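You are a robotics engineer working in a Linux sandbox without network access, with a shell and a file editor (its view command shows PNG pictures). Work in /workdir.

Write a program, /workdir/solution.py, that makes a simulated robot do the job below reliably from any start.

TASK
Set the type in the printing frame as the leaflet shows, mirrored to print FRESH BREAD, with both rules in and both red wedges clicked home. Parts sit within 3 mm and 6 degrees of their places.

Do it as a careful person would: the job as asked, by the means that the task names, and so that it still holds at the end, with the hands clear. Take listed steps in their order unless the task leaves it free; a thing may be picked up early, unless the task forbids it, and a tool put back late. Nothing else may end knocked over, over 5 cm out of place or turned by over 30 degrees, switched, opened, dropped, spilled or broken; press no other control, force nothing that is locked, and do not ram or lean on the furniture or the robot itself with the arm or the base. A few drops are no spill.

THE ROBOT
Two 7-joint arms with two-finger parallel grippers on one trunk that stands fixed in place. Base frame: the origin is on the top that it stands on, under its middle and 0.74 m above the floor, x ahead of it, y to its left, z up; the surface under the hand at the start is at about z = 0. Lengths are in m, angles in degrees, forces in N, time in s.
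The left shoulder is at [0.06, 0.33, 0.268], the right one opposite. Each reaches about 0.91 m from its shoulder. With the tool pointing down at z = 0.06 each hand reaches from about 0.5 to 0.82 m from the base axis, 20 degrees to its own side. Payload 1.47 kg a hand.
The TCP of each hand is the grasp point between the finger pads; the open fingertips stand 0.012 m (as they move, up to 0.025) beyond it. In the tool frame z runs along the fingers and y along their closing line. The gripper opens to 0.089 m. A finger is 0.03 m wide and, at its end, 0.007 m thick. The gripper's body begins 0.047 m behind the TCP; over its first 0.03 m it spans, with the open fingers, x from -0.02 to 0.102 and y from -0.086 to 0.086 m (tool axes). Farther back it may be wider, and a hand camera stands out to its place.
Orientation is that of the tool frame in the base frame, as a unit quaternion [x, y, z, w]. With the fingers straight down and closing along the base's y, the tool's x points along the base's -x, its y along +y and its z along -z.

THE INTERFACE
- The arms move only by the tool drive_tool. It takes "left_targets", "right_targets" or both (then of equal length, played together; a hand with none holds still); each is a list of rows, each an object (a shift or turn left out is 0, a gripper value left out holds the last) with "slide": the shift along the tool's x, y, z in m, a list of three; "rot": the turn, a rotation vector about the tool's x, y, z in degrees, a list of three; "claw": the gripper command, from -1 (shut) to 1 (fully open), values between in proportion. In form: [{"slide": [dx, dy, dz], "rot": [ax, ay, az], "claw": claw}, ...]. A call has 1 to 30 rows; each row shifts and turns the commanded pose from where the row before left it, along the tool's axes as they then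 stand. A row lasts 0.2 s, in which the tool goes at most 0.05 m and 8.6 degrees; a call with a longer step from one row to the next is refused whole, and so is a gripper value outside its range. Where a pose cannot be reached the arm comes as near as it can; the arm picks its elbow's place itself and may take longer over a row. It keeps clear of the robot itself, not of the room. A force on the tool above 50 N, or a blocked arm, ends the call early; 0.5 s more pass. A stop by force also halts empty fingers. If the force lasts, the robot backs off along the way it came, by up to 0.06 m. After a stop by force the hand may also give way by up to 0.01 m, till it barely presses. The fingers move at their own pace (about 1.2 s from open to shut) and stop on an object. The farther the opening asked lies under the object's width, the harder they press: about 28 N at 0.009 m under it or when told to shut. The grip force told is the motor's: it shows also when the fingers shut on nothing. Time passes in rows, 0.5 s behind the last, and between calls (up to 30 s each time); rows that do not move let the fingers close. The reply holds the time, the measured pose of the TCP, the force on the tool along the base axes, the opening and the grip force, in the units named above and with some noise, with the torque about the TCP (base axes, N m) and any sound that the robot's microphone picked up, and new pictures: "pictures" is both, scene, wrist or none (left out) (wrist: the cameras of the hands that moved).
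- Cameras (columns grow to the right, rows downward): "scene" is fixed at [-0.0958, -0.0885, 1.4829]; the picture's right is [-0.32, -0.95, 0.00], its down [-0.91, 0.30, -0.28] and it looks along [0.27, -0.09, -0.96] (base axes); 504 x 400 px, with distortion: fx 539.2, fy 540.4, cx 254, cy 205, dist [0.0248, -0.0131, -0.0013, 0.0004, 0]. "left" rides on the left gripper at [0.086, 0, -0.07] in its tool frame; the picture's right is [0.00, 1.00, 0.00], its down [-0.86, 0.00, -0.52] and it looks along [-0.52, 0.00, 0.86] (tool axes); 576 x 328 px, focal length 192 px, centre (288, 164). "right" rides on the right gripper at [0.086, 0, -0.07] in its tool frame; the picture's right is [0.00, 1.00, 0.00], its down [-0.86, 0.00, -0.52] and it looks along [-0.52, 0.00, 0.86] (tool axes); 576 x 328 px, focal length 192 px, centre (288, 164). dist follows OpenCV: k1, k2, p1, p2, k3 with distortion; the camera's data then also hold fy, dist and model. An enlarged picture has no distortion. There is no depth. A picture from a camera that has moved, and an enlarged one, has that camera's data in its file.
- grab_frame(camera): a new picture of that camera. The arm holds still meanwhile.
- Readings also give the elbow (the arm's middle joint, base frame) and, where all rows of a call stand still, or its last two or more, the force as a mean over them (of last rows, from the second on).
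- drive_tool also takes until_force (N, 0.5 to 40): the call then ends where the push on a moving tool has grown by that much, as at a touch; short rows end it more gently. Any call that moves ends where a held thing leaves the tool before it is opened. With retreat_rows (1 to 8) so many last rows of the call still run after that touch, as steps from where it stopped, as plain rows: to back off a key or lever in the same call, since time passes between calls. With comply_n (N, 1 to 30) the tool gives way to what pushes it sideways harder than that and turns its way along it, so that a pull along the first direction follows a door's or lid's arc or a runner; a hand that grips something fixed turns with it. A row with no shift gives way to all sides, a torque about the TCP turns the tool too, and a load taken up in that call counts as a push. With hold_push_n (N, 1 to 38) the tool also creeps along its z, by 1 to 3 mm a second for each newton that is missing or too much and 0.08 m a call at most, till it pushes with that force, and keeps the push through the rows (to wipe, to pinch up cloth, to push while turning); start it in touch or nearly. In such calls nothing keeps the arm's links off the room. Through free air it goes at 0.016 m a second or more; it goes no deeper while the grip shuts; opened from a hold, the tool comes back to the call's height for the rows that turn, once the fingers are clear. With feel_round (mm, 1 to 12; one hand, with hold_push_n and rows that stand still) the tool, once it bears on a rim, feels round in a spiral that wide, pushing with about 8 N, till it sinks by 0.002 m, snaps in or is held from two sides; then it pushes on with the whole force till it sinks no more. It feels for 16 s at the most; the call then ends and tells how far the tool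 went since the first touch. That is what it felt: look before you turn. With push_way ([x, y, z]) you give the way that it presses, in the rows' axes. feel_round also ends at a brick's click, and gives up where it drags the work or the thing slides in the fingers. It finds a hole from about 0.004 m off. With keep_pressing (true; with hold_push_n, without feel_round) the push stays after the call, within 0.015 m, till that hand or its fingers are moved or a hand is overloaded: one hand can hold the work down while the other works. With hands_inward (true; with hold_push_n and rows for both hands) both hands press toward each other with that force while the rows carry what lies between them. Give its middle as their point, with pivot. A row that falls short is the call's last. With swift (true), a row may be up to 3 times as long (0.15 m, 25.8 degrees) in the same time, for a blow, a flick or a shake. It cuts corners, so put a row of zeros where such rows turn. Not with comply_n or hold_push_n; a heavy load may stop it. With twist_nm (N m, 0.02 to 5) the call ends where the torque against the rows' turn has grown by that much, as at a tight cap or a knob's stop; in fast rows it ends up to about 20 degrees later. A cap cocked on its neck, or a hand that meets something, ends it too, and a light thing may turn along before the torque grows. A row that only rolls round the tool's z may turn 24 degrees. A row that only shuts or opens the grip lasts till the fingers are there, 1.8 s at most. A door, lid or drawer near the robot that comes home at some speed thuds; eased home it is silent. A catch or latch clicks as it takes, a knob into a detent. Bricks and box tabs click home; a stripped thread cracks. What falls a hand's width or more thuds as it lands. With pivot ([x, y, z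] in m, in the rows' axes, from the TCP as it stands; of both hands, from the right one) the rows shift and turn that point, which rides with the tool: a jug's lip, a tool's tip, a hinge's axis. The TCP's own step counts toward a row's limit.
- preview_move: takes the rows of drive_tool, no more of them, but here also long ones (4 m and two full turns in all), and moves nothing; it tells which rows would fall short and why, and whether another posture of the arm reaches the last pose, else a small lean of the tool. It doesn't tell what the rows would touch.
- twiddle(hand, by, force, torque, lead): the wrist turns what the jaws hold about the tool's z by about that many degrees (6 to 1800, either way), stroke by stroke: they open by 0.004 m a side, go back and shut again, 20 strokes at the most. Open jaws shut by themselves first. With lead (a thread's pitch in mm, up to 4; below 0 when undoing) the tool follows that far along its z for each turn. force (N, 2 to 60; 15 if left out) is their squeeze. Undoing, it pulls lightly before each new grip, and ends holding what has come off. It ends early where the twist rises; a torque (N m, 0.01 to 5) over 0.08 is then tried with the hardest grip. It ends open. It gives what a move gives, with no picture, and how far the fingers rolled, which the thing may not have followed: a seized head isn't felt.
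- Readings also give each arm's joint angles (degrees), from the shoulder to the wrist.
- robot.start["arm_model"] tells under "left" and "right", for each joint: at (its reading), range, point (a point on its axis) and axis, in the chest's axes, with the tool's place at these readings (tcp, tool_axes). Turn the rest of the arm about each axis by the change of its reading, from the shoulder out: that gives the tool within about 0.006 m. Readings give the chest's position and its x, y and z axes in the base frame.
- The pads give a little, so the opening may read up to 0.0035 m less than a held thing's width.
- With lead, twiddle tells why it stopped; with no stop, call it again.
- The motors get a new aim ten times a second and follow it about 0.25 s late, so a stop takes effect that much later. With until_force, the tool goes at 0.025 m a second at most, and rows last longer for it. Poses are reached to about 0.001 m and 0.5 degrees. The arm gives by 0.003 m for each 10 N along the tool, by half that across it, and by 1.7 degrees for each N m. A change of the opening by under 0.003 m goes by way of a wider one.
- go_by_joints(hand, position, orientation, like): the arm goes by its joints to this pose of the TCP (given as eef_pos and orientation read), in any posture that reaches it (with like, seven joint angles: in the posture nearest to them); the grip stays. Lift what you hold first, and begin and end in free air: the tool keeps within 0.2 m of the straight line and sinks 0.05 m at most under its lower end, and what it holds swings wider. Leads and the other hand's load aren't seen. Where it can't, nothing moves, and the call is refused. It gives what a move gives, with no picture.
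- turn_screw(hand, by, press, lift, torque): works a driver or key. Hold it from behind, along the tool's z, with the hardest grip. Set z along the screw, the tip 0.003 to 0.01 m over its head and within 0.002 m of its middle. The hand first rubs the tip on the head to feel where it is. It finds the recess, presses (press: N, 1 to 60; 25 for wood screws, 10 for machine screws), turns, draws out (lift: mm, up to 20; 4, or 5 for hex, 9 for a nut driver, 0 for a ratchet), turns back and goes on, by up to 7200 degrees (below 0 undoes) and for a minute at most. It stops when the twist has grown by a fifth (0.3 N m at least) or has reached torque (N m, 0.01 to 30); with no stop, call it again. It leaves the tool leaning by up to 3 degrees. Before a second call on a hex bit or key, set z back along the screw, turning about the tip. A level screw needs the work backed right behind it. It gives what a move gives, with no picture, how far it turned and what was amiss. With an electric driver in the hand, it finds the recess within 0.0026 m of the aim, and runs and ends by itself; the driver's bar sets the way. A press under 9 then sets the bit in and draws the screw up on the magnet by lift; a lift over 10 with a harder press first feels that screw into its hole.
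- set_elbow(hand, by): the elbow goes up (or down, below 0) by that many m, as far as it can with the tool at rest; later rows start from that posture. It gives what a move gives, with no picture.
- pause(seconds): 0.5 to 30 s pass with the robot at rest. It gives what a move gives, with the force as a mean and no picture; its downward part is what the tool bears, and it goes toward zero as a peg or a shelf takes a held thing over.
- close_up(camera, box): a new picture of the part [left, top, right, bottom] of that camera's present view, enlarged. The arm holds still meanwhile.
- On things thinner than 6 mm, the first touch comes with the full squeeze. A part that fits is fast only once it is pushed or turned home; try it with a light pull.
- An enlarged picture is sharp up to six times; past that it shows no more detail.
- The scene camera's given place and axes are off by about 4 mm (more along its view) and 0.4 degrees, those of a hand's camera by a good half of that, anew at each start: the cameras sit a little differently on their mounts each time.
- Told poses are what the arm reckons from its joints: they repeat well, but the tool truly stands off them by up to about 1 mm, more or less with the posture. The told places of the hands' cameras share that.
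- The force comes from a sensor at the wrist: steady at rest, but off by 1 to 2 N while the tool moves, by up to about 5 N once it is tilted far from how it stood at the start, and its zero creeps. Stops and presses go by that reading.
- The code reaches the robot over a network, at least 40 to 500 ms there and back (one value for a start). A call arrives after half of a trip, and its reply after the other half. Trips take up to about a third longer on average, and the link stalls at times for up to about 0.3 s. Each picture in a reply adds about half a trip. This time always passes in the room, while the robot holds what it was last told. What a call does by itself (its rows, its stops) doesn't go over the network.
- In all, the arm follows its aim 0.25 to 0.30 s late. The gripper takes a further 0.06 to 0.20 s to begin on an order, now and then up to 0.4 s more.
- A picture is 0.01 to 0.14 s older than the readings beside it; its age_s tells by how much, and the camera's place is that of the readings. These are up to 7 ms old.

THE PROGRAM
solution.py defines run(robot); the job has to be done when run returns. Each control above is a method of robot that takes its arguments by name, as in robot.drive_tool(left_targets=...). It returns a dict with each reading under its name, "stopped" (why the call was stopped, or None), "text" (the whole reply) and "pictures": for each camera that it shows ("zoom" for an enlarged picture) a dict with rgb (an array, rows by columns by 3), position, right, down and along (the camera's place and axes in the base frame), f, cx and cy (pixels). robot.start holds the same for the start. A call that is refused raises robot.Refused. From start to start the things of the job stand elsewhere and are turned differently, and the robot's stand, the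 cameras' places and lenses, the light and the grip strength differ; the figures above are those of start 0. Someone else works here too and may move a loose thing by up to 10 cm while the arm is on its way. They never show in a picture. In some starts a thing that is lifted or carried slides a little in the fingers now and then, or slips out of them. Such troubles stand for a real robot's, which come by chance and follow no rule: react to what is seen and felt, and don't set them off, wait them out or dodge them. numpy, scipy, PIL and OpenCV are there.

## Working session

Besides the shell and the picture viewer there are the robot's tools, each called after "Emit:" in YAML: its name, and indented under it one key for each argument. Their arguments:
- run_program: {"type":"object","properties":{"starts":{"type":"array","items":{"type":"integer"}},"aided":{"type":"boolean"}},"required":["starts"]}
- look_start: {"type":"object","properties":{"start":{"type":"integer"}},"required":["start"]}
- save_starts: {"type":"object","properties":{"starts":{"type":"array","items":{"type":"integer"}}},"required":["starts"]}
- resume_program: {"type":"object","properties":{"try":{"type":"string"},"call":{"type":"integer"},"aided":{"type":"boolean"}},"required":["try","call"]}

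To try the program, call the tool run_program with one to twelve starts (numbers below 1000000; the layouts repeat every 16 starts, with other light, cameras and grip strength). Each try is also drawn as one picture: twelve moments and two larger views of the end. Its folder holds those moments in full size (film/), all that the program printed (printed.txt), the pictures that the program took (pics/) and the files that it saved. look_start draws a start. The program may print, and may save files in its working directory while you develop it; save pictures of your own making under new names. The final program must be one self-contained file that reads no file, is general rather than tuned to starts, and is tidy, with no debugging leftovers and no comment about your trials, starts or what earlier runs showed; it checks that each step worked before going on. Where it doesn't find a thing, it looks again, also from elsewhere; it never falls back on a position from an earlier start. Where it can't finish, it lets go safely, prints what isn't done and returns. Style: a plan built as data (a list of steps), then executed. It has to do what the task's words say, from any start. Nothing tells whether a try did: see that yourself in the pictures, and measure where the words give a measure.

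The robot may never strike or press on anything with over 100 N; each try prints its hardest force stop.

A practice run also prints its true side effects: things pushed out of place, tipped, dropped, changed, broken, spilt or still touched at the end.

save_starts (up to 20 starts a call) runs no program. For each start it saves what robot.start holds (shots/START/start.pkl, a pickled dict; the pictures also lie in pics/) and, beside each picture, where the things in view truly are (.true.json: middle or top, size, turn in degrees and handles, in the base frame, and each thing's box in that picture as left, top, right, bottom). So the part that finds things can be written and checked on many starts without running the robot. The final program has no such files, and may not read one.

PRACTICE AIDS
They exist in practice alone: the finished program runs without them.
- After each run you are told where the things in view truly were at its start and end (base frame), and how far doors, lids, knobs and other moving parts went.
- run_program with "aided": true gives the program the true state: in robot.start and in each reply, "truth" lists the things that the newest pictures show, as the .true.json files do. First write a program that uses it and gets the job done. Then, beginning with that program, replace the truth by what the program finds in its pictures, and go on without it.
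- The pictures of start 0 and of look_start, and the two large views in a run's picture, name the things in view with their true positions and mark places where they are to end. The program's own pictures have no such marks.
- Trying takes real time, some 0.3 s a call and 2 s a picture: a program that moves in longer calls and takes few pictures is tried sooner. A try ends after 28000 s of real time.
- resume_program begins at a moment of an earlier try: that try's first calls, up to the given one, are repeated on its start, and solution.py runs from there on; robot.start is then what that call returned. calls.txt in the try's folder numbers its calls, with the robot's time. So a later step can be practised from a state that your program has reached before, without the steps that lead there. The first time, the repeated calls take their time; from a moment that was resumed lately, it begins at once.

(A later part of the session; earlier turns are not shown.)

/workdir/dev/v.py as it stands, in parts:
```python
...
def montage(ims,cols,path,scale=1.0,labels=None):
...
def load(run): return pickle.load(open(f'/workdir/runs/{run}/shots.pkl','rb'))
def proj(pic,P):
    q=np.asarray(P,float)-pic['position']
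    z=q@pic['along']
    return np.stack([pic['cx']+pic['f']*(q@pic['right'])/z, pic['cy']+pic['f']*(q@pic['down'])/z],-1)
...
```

Emit:
run_program:
  starts: [0,1,2,4,7,9,13,15]
  aided: true

```text
start 0: the program ran to its end; ended at 36 s after 30 calls; force stops 0; side effects: none; picture: runs/007_start0/film.png
truly, at the start (base frame, m): letter f block middle [0.442, -0.507, 0.016], turned -84.0 degrees; letter r block middle [0.434, -0.594, 0.016], turned -112.0 degrees; letter e block middle [0.183, -0.511, 0.012], turned 30.0 degrees; letter s block middle [0.381, -0.049, 0.012], turned -71.0 degrees; letter h block middle [0.401, -0.713, 0.012], turned 143.0 degrees; letter b block middle [0.235, -0.379, 0.012], turned 166.0 degrees; letter r block middle [0.459, -0.452, 0.016], turned 77.0 degrees; letter e block middle [0.562, 0.123, 0.012], turned -136.0 degrees; letter a block middle [0.338, 0.131, 0.016], turned -49.0 degrees; letter d block middle [0.115, 0.099, 0.012], turned -110.0 degrees; line rule middle [0.187, -0.081, 0.012], turned 37.0 degrees; line rule middle [0.409, -0.343, 0.012], turned 25.0 degrees; locking wedge middle [0.117, -0.517, 0.011], turned 129.0 degrees; locking wedge middle [0.423, 0.158, 0.015], turned 42.0 degrees; letter k block middle [0.355, 0.053, 0.016], turned -88.0 degrees; type tray middle [0.355, 0.125, 0.006], turned -90.0 degrees
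truly, at the end (base frame, m): letter f block middle [0.442, -0.507, 0.016], turned -84.0 degrees; letter r block middle [0.434, -0.594, 0.016], turned -112.0 degrees; letter e block middle [0.183, -0.511, 0.012], turned 30.0 degrees; letter s block middle [0.381, -0.049, 0.012], turned -71.0 degrees; letter h block middle [0.401, -0.713, 0.012], turned 143.0 degrees; letter b block middle [0.235, -0.379, 0.012], turned 166.0 degrees; letter r block middle [0.459, -0.452, 0.016], turned 77.0 degrees; letter e block middle [0.562, 0.123, 0.012], turned -136.0 degrees; letter a block middle [0.338, 0.131, 0.016], turned -49.0 degrees; letter d block middle [0.115, 0.099, 0.012], turned -110.0 degrees; line rule middle [0.187, -0.081, 0.012], turned 37.0 degrees; line rule middle [0.409, -0.343, 0.012], turned 25.0 degrees; locking wedge middle [0.117, -0.517, 0.011], turned 129.0 degrees; locking wedge middle [0.423, 0.158, 0.015], turned 42.0 degrees; type tray middle [0.355, -0.525, 0.006], turned -90.0 degrees; letter p block middle [0.355, -0.453, 0.016], turned -173.0 degrees

start 1: the program ran to its end; ended at 45 s after 32 calls; force stops 0; side effects: none; picture: runs/007_start1/film.png
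truly, at the start (base frame, m): letter f block middle [0.282, -0.174, 0.016], turned 6.0 degrees; letter r block middle [0.388, -0.096, 0.016], turned -56.0 degrees; letter s block middle [0.236, 0.473, 0.016], turned 41.0 degrees; letter h block middle [0.064, -0.082, 0.012], turned 158.0 degrees; letter b block middle [0.324, -0.38, 0.012], turned -49.0 degrees; letter r block middle [0.339, -0.266, 0.016], turned -22.0 degrees; letter e block middle [0.112, 0.452, 0.012], turned -14.0 degrees; letter a block middle [0.386, 0.421, 0.016], turned 59.0 degrees; letter d block middle [0.401, 0.562, 0.016], turned -56.0 degrees; line rule middle [0.395, 0.144, 0.012], turned -104.0 degrees; line rule middle [0.38, 0.01, 0.012], turned 3.0 degrees; locking wedge middle [0.515, -0.059, 0.011], turned 72.0 degrees; locking wedge middle [0.397, 0.514, 0.015], turned -88.0 degrees; letter p block middle [0.305, -0.103, 0.016], turned -173.0 degrees; letter k block middle [0.32, 0.42, 0.016], turned -84.0 degrees; type tray middle [0.305, -0.175, 0.006], turned -90.0 degrees
truly, at the end (base frame, m): letter f block middle [0.282, -0.174, 0.016], turned 6.0 degrees; letter r block middle [0.388, -0.096, 0.016], turned -56.0 degrees; letter e block middle [0.091, -0.215, 0.012], turned -79.0 degrees; letter s block middle [0.236, 0.473, 0.016], turned 41.0 degrees; letter h block middle [0.064, -0.082, 0.012], turned 158.0 degrees; letter b block middle [0.324, -0.38, 0.012], turned -49.0 degrees; letter r block middle [0.339, -0.266, 0.016], turned -22.0 degrees; letter e block middle [0.112, 0.452, 0.012], turned -14.0 degrees; letter a block middle [0.386, 0.421, 0.016], turned 59.0 degrees; letter d block middle [0.401, 0.562, 0.016], turned -56.0 degrees; line rule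 middle [0.395, 0.144, 0.012], turned -104.0 degrees; line rule middle [0.38, 0.01, 0.012], turned 3.0 degrees; locking wedge middle [0.515, -0.059, 0.011], turned 72.0 degrees; locking wedge middle [0.397, 0.514, 0.015], turned -88.0 degrees; letter o block middle [0.232, 0.558, 0.016], turned -86.0 degrees; type tray middle [0.315, 0.492, 0.006], turned -86.0 degrees

start 2: the program ran to its end; ended at 36 s after 30 calls; force stops 0; side effects: none; picture: runs/007_start2/film.png
truly, at the start (base frame, m): letter f block middle [0.442, -0.614, 0.016], turned -6.0 degrees; letter r block middle [0.295, -0.358, 0.012], turned 142.0 degrees; letter e block middle [0.446, -0.327, 0.012], turned 170.0 degrees; letter s block middle [0.133, -0.006, 0.012], turned 89.0 degrees; letter h block middle [0.521, -0.441, 0.012], turned 164.0 degrees; letter b block middle [0.306, -0.543, 0.016], turned -49.0 degrees; letter r block middle [0.516, -0.567, 0.015], turned -44.0 degrees; letter e block middle [0.291, 0.175, 0.016], turned 92.0 degrees; letter a block middle [0.29, 0.073, 0.016], turned -3.0 degrees; letter d block middle [0.191, 0.152, 0.016], turned 128.0 degrees; line rule middle [0.416, -0.034, 0.012], turned 2.0 degrees; line rule middle [0.475, -0.199, 0.012], turned -121.0 degrees; locking wedge middle [0.236, -0.365, 0.011], turned -87.0 degrees; locking wedge middle [0.079, 0.091, 0.011], turned 21.0 degrees; leaflet middle [0.663, -0.221, 0.133], turned -91.0 degrees; letter k block middle [0.225, 0.064, 0.016], turned -94.0 degrees
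truly, at the end (base frame, m): letter f block middle [0.442, -0.614, 0.016], turned -6.0 degrees; letter r block middle [0.295, -0.358, 0.012], turned 142.0 degrees; letter e block middle [0.446, -0.327, 0.012], turned 170.0 degrees; letter s block middle [0.133, -0.006, 0.012], turned 89.0 degrees; letter h block middle [0.521, -0.441, 0.012], turned 164.0 degrees; letter b block middle [0.306, -0.543, 0.016], turned -49.0 degrees; letter r block middle [0.516, -0.567, 0.015], turned -44.0 degrees; letter e block middle [0.291, 0.175, 0.016], turned 92.0 degrees; letter a block middle [0.29, 0.073, 0.016], turned -3.0 degrees; letter d block middle [0.191, 0.152, 0.016], turned 128.0 degrees; line rule middle [0.416, -0.034, 0.012], turned 2.0 degrees; line rule middle [0.475, -0.199, 0.012], turned -121.0 degrees; locking wedge middle [0.236, -0.365, 0.011], turned -87.0 degrees; locking wedge middle [0.079, 0.091, 0.011], turned 21.0 degrees; type tray middle [0.355, -0.525, 0.006], turned -90.0 degrees; letter p block middle [0.355, -0.453, 0.016], turned -173.0 degrees

start 4: the program ran to its end; ended at 46 s after 32 calls; force stops 0; side effects: none; picture: runs/007_start4/film.png
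truly, at the start (base frame, m): letter f block middle [0.307, -0.39, 0.016], turned 120.0 degrees; letter r block middle [0.381, -0.402, 0.016], turned 153.0 degrees; letter e block middle [0.125, -0.193, 0.012], turned -3.0 degrees; letter s block middle [0.154, 0.071, 0.012], turned 35.0 degrees; letter h block middle [0.351, -0.162, 0.012], turned -19.0 degrees; letter b block middle [0.331, -0.505, 0.012], turned 150.0 degrees; letter r block middle [0.422, -0.32, 0.016], turned 114.0 degrees; letter e block middle [0.305, 0.351, 0.016], turned 107.0 degrees; letter a block middle [0.371, 0.343, 0.016], turned -173.0 degrees; letter d block middle [0.482, 0.075, 0.012], turned -161.0 degrees; line rule middle [0.46, -0.066, 0.012], turned -73.0 degrees; line rule middle [0.11, -0.088, 0.012], turned -21.0 degrees; locking wedge middle [0.519, -0.262, 0.011], turned -168.0 degrees; locking wedge middle [0.134, 0.131, 0.011], turned -171.0 degrees; leaflet middle [0.64, -0.007, 0.133], turned -87.0 degrees; letter p block middle [0.355, -0.253, 0.016], turned -173.0 degrees
truly, at the end (base frame, m): letter f block middle [0.307, -0.39, 0.016], turned 120.0 degrees; letter r block middle [0.381, -0.402, 0.016], turned 153.0 degrees; letter e block middle [0.125, -0.193, 0.012], turned -3.0 degrees; letter s block middle [0.154, 0.071, 0.012], turned 35.0 degrees; letter h block middle [0.351, -0.162, 0.012], turned -19.0 degrees; letter b block middle [0.331, -0.505, 0.012], turned 150.0 degrees; letter r block middle [0.422, -0.32, 0.016], turned 114.0 degrees; letter e block middle [0.305, 0.351, 0.016], turned 107.0 degrees; letter a block middle [0.371, 0.343, 0.016], turned -173.0 degrees; letter d block middle [0.482, 0.075, 0.012], turned -161.0 degrees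; line rule middle [0.46, -0.066, 0.012], turned -73.0 degrees; line rule middle [0.11, -0.088, 0.012], turned -21.0 degrees; locking wedge middle [0.519, -0.262, 0.011], turned -168.0 degrees; locking wedge middle [0.134, 0.131, 0.011], turned -171.0 degrees; letter o block middle [0.179, 0.392, 0.016], turned -85.0 degrees; type tray middle [0.355, -0.325, 0.006], turned -90.0 degrees

start 7: the program ran to its end; ended at 37 s after 33 calls; force stops 0; side effects: none; picture: runs/007_start7/film.png
truly, at the start (base frame, m): letter f block middle [0.42, -0.403, 0.016], turned -3.0 degrees; letter r block middle [0.324, -0.301, 0.016], turned -66.0 degrees; letter e block middle [0.123, -0.235, 0.012], turned -64.0 degrees; letter s block middle [0.448, 0.142, 0.012], turned -51.0 degrees; letter h block middle [0.455, -0.09, 0.012], turned 9.0 degrees; letter b block middle [0.262, -0.309, 0.016], turned 15.0 degrees; letter r block middle [0.111, -0.054, 0.012], turned -63.0 degrees; letter e block middle [0.405, 0.413, 0.016], turned 47.0 degrees; letter a block middle [0.166, 0.317, 0.012], turned 157.0 degrees; letter d block middle [0.077, 0.176, 0.012], turned 167.0 degrees; line rule middle [0.226, 0.159, 0.012], turned 3.0 degrees; line rule middle [0.323, -0.166, 0.012], turned -174.0 degrees; locking wedge middle [0.431, -0.492, 0.011], turned -24.0 degrees; locking wedge middle [0.489, -0.007, 0.011], turned 154.0 degrees; leaflet middle [0.663, -0.019, 0.133], turned -91.0 degrees; type tray middle [0.362, -0.318, 0.006], turned -90.0 degrees
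truly, at the end (base frame, m): letter f block middle [0.42, -0.403, 0.016], turned -3.0 degrees; letter r block middle [0.324, -0.301, 0.016], turned -66.0 degrees; letter e block middle [0.123, -0.235, 0.012], turned -64.0 degrees; letter s block middle [0.448, 0.142, 0.012], turned -51.0 degrees; letter h block middle [0.455, -0.09, 0.012], turned 9.0 degrees; letter b block middle [0.262, -0.309, 0.016], turned 15.0 degrees; letter r block middle [0.111, -0.054, 0.012], turned -63.0 degrees; letter e block middle [0.405, 0.413, 0.016], turned 47.0 degrees; letter a block middle [0.166, 0.317, 0.012], turned 157.0 degrees; letter d block middle [0.077, 0.176, 0.012], turned 167.0 degrees; line rule middle [0.226, 0.159, 0.012], turned 3.0 degrees; line rule middle [0.323, -0.166, 0.012], turned -174.0 degrees; locking wedge middle [0.431, -0.492, 0.011], turned -24.0 degrees; locking wedge middle [0.489, -0.007, 0.011], turned 154.0 degrees; letter o block middle [0.289, 0.433, 0.016], turned -85.0 degrees; type tray middle [0.373, 0.368, 0.006], turned -85.0 degrees

start 9: the program ran to its end; ended at 40 s after 32 calls; force stops 0; side effects: none; picture: runs/007_start9/film.png
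truly, at the start (base frame, m): letter f block middle [0.293, -0.389, 0.016], turned -111.0 degrees; letter r block middle [0.474, -0.338, 0.012], turned 100.0 degrees; letter e block middle [0.154, -0.218, 0.012], turned 157.0 degrees; letter s block middle [0.402, 0.303, 0.016], turned -144.0 degrees; letter h block middle [0.375, -0.398, 0.016], turned -115.0 degrees; letter b block middle [0.376, -0.286, 0.016], turned -5.0 degrees; letter r block middle [0.229, -0.387, 0.016], turned -6.0 degrees; letter e block middle [0.329, 0.44, 0.012], turned -180.0 degrees; letter a block middle [0.088, 0.047, 0.012], turned 82.0 degrees; letter d block middle [0.241, 0.465, 0.012], turned -54.0 degrees; line rule middle [0.327, 0.09, 0.012], turned -19.0 degrees; line rule middle [0.431, -0.14, 0.012], turned 71.0 degrees; locking wedge middle [0.331, -0.545, 0.011], turned 175.0 degrees; locking wedge middle [0.451, -0.006, 0.011], turned 23.0 degrees; leaflet middle [0.589, -0.089, 0.133], turned -90.0 degrees; printed proof pad middle [0.59, -0.47, 0.003], turned -95.0 degrees
truly, at the end (base frame, m): letter f block middle [0.293, -0.389, 0.016], turned -111.0 degrees; letter r block middle [0.474, -0.338, 0.012], turned 100.0 degrees; letter e block middle [0.154, -0.218, 0.012], turned 157.0 degrees; letter s block middle [0.402, 0.303, 0.016], turned -144.0 degrees; letter h block middle [0.375, -0.398, 0.016], turned -115.0 degrees; letter b block middle [0.376, -0.286, 0.016], turned -5.0 degrees; letter r block middle [0.229, -0.387, 0.016], turned -6.0 degrees; letter e block middle [0.329, 0.44, 0.012], turned -180.0 degrees; letter a block middle [0.088, 0.047, 0.012], turned 82.0 degrees; letter d block middle [0.241, 0.465, 0.012], turned -54.0 degrees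; line rule middle [0.327, 0.09, 0.012], turned -19.0 degrees; line rule middle [0.431, -0.14, 0.012], turned 71.0 degrees; locking wedge middle [0.331, -0.545, 0.011], turned 175.0 degrees; locking wedge middle [0.451, -0.006, 0.011], turned 23.0 degrees; type tray middle [0.305, -0.375, 0.006], turned -90.0 degrees; letter o block middle [0.227, 0.347, 0.016], turned -90.0 degrees

start 13: the program ran to its end; ended at 35 s after 32 calls; force stops 0; side effects: none; picture: runs/007_start13/film.png
truly, at the start (base frame, m): letter f block middle [0.51, -0.353, 0.012], turned -55.0 degrees; letter r block middle [0.114, -0.482, 0.012], turned 87.0 degrees; letter e block middle [0.436, -0.081, 0.012], turned 154.0 degrees; letter s block middle [0.6, 0.204, 0.012], turned 177.0 degrees; letter h block middle [0.29, -0.34, 0.016], turned 55.0 degrees; letter b block middle [0.384, -0.421, 0.016], turned 97.0 degrees; letter r block middle [0.201, -0.376, 0.012], turned -91.0 degrees; letter e block middle [0.11, 0.149, 0.012], turned -120.0 degrees; letter a block middle [0.458, 0.309, 0.016], turned 170.0 degrees; letter d block middle [0.457, 0.202, 0.016], turned 79.0 degrees; line rule middle [0.46, 0.025, 0.012], turned -26.0 degrees; line rule middle [0.406, -0.262, 0.012], turned 163.0 degrees; locking wedge middle [0.14, -0.236, 0.011], turned -101.0 degrees; letter k block middle [0.355, 0.153, 0.016], turned -88.0 degrees; type tray middle [0.355, 0.225, 0.006], turned -90.0 degrees; leaflet middle [0.65, -0.115, 0.133], turned -90.0 degrees
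truly, at the end (base frame, m): letter f block middle [0.51, -0.353, 0.012], turned -55.0 degrees; letter r block middle [0.114, -0.482, 0.012], turned 87.0 degrees; letter e block middle [0.436, -0.081, 0.012], turned 154.0 degrees; letter s block middle [0.6, 0.204, 0.012], turned 177.0 degrees; letter h block middle [0.29, -0.34, 0.016], turned 55.0 degrees; letter b block middle [0.384, -0.421, 0.016], turned 97.0 degrees; letter r block middle [0.201, -0.376, 0.012], turned -91.0 degrees; letter e block middle [0.11, 0.149, 0.012], turned -120.0 degrees; letter a block middle [0.458, 0.309, 0.016], turned 170.0 degrees; letter d block middle [0.457, 0.202, 0.016], turned 79.0 degrees; line rule middle [0.46, 0.025, 0.012], turned -26.0 degrees; line rule middle [0.406, -0.262, 0.012], turned 163.0 degrees; locking wedge middle [0.14, -0.236, 0.011], turned -101.0 degrees; locking wedge middle [0.179, -0.07, 0.011], turned 170.0 degrees; type tray middle [0.355, -0.425, 0.006], turned -90.0 degrees; letter p block middle [0.355, -0.353, 0.016], turned -173.0 degrees

start 15: the program ran to its end; ended at 37 s after 30 calls; force stops 0; side effects: none; picture: runs/007_start15/film.png
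truly, at the start (base frame, m): letter f block middle [0.081, -0.541, 0.012], turned 84.0 degrees; letter r block middle [0.405, -0.244, 0.012], turned 103.0 degrees; letter e block middle [0.312, -0.608, 0.012], turned -73.0 degrees; letter s block middle [0.415, -0.014, 0.012], turned -87.0 degrees; letter h block middle [0.006, -0.435, 0.012], turned 50.0 degrees; letter b block middle [0.202, -0.619, 0.012], turned 28.0 degrees; letter r block middle [0.425, -0.339, 0.015], turned 86.0 degrees; letter e block middle [0.338, 0.301, 0.016], turned -139.0 degrees; letter a block middle [0.217, 0.413, 0.012], turned 103.0 degrees; letter d block middle [0.038, 0.093, 0.012], turned 107.0 degrees; line rule middle [0.044, -0.16, 0.012], turned -74.0 degrees; line rule middle [0.379, -0.124, 0.012], turned -56.0 degrees; locking wedge middle [0.308, -0.508, 0.015], turned 81.0 degrees; locking wedge middle [0.417, 0.211, 0.011], turned -173.0 degrees; leaflet middle [0.561, -0.097, 0.133], turned -91.0 degrees; letter k block middle [0.255, 0.153, 0.016], turned -88.0 degrees
truly, at the end (base frame, m): letter f block middle [0.081, -0.541, 0.012], turned 84.0 degrees; letter r block middle [0.405, -0.244, 0.012], turned 103.0 degrees; letter e block middle [0.312, -0.608, 0.012], turned -73.0 degrees; letter s block middle [0.415, -0.014, 0.012], turned -87.0 degrees; letter h block middle [0.006, -0.435, 0.012], turned 50.0 degrees; letter b block middle [0.202, -0.619, 0.012], turned 28.0 degrees; letter r block middle [0.425, -0.339, 0.015], turned 86.0 degrees; letter e block middle [0.338, 0.301, 0.016], turned -139.0 degrees; letter a block middle [0.217, 0.413, 0.012], turned 103.0 degrees; letter d block middle [0.038, 0.093, 0.012], turned 107.0 degrees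; line rule middle [0.044, -0.16, 0.012], turned -74.0 degrees; line rule middle [0.379, -0.124, 0.012], turned -56.0 degrees; locking wedge middle [0.308, -0.508, 0.015], turned 81.0 degrees; locking wedge middle [0.417, 0.211, 0.011], turned -173.0 degrees; type tray middle [0.255, -0.425, 0.006], turned -90.0 degrees; letter p block middle [0.255, -0.353, 0.016], turned -173.0 degrees
```

```bash
cd /workdir; ls runs; cat runs/*_start{0,2,4,9,13,15}/printed.txt; cd dev; python3 -c "
from v import *
import glob
S=load(glob.glob('/workdir/runs/*_start15')[0].split('/')[-1])
montage([S[k]['rgb'] for k in S if k[:2]=='s_']+[S[k]['rgb'] for k in S if k[:2]=='z|'][:6],3,'/tmp/m1.png')
print(list(S))
"
```

```text
002_start1
003_start3
004_start3
005_start7
006_start7
007_start0
007_start1
007_start13
007_start15
007_start2
007_start4
007_start7
007_start9
['s_right_out', 'z|letter f block|(0.081, -0.541, 0.012)', 'z|letter e block|(0.312, -0.608, 0.012)', 'z|letter b block|(0.202, -0.619, 0.012)', 'z|locking wedge|(0.308, -0.508, 0.015)', 's_left_out', 'z|letter a block|(0.217, 0.413, 0.012)', 's_left_mid', 'z|letter s block|(0.415, -0.014, 0.012)', 'z|letter e block|(0.338, 0.301, 0.016)', 'z|locking wedge|(0.417, 0.211, 0.011)', 's_left_in', 'z|line rule|(0.044, -0.16, 0.012)', 'z|line rule|(0.379, -0.124, 0.012)', 'z|letter k block|(0.255, 0.153, 0.016)', 's_right_mid', 'z|letter r block|(0.405, -0.244, 0.012)', 'z|letter r block|(0.425, -0.339, 0.015)', 'z|letter p block|(0.255, -0.353, 0.016)', 's_right_in', 'z|letter o block|(0.177, 0.297, 0.016)', 'truth']
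```

View /tmp/m1.png

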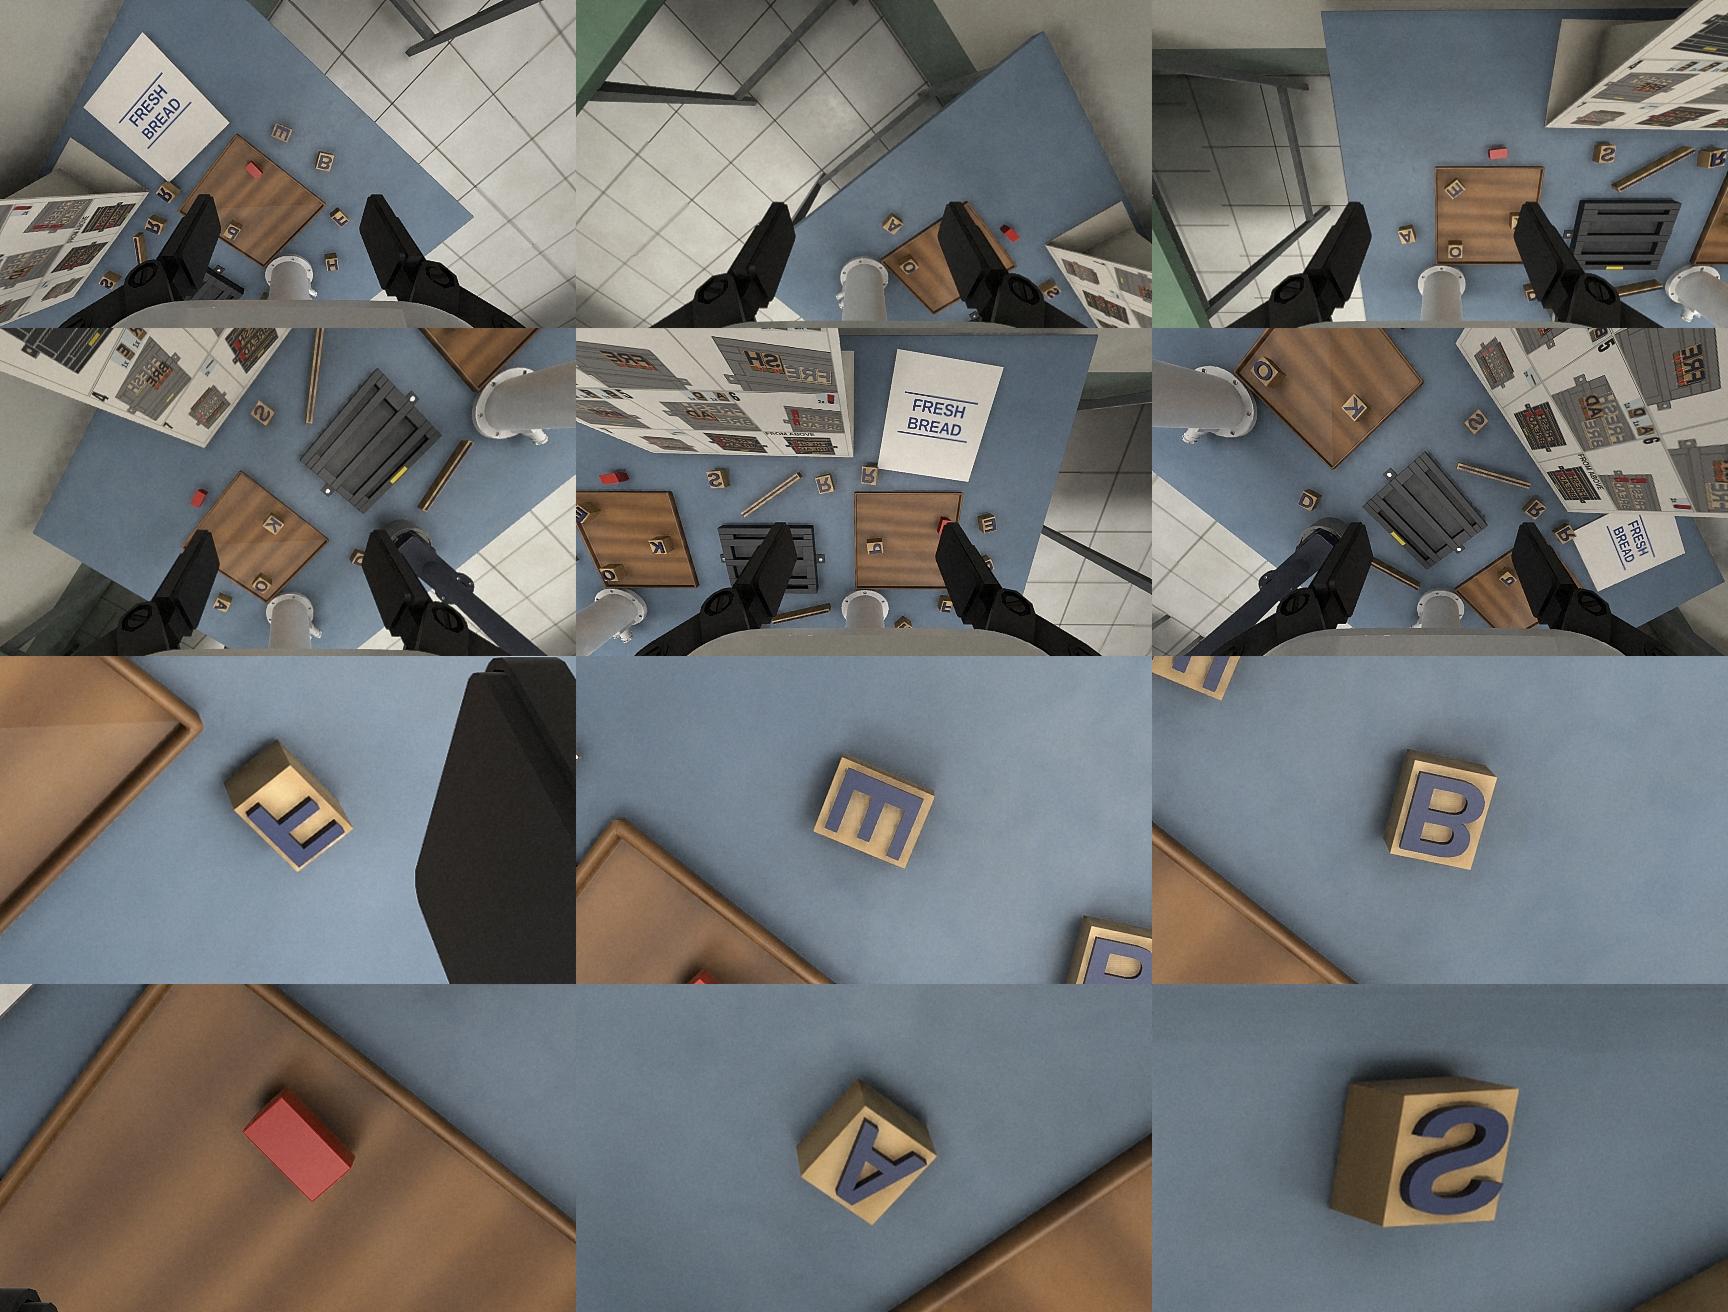

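```bash
cd /workdir/dev; cat > g1.py <<'EOF'
from v import *
import glob
np.set_printoptions(precision=2,suppress=True,legacy='1.25')
def local(pic,c,yaw,z,half,res):
    n=int(round(2*half/res)); a=(np.arange(n)+.5)*res-half
    U,V=np.meshgrid(a,-a); cs,sn=np.cos(np.radians(yaw)),np.sin(np.radians(yaw))
    P=np.stack([c[0]+U*cs-V*sn,c[1]+U*sn+V*cs,np.full_like(U,z)],-1)
    uv=(proj(pic,P)-.5).astype(np.float32)
    return cv2.remap(pic['rgb'],uv[...,0],uv[...,1],cv2.INTER_CUBIC)
by={}
if __name__=='__main__':
  for run in sorted(glob.glob('/workdir/runs/007_*')):
    S=load(run.split('/')[-1]); T={'z|%s|%s'%(t['name'],tuple(t['centre'])):t for t in S['truth']}
    for h in ('left','right'):
        px=np.concatenate([S[k]['rgb'].reshape(-1,3) for k in S if k.startswith('s_'+h)]).astype(float)+1
        m=(px[:,2]>1.12*px[:,0])&(px[:,1]>40)
        t=np.median(px[m],0); print(run[-7:],h,t,np.log(t/t[1]),m.mean().round(2),end=' | ')
    print()
    for k,t in T.items():
        if k in S and 'letter' in k:
            q=np.array(t['centre'])-S[k]['position']; ang=np.degrees(np.arctan2(np.hypot(*q[:2]),-q[2]))
            by.setdefault(t['name'][7],[]).append((ang,run[-2:],local(S[k],t['centre'],t['yaw'],t['foot_top_z'][1],0.026,0.0004)))
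  ims=[];lab=[]
  for L in sorted(by):
    l=sorted(by[L],key=lambda x:x[0]); l=l[:3]+l[-2:]
    ims+=[x[2] for x in l]; lab+=['%d %s'%x[:2] for x in l]
  montage(ims,10,'/tmp/m0.png',1.0,lab)
EOF
python3 g1.py
```

```text
_start0 left [113. 126. 133.] [-0.11  0.    0.05] 0.31 | _start0 right [101. 113. 124.] [-0.11  0.    0.09] 0.35 | 
_start1 left [109. 121. 127.] [-0.1   0.    0.05] 0.32 | _start1 right [ 88.  98. 101.] [-0.11  0.    0.03] 0.2 | 
start13 left [ 93. 100. 108.] [-0.07  0.    0.08] 0.31 | start13 right [106. 115. 122.] [-0.08  0.    0.06] 0.19 | 
start15 left [ 96. 108. 117.] [-0.12  0.    0.08] 0.32 | start15 right [ 93. 105. 116.] [-0.12  0.    0.1 ] 0.29 | 
_start2 left [ 96. 118. 133.] [-0.21  0.    0.12] 0.47 | _start2 right [ 97. 113. 126.] [-0.15  0.    0.11] 0.38 | 
_start4 left [111. 126. 138.] [-0.13  0.    0.09] 0.39 | _start4 right [104. 117. 128.] [-0.12  0.    0.09] 0.3 | 
_start7 left [105. 119. 125.] [-0.13  0.    0.05] 0.34 | _start7 right [71. 80. 81.] [-0.12  0.    0.01] 0.03 | 
_start9 left [ 95. 108. 120.] [-0.13  0.    0.11] 0.36 | _start9 right [103. 111. 119.] [-0.07  0.    0.07] 0.17 | 
```

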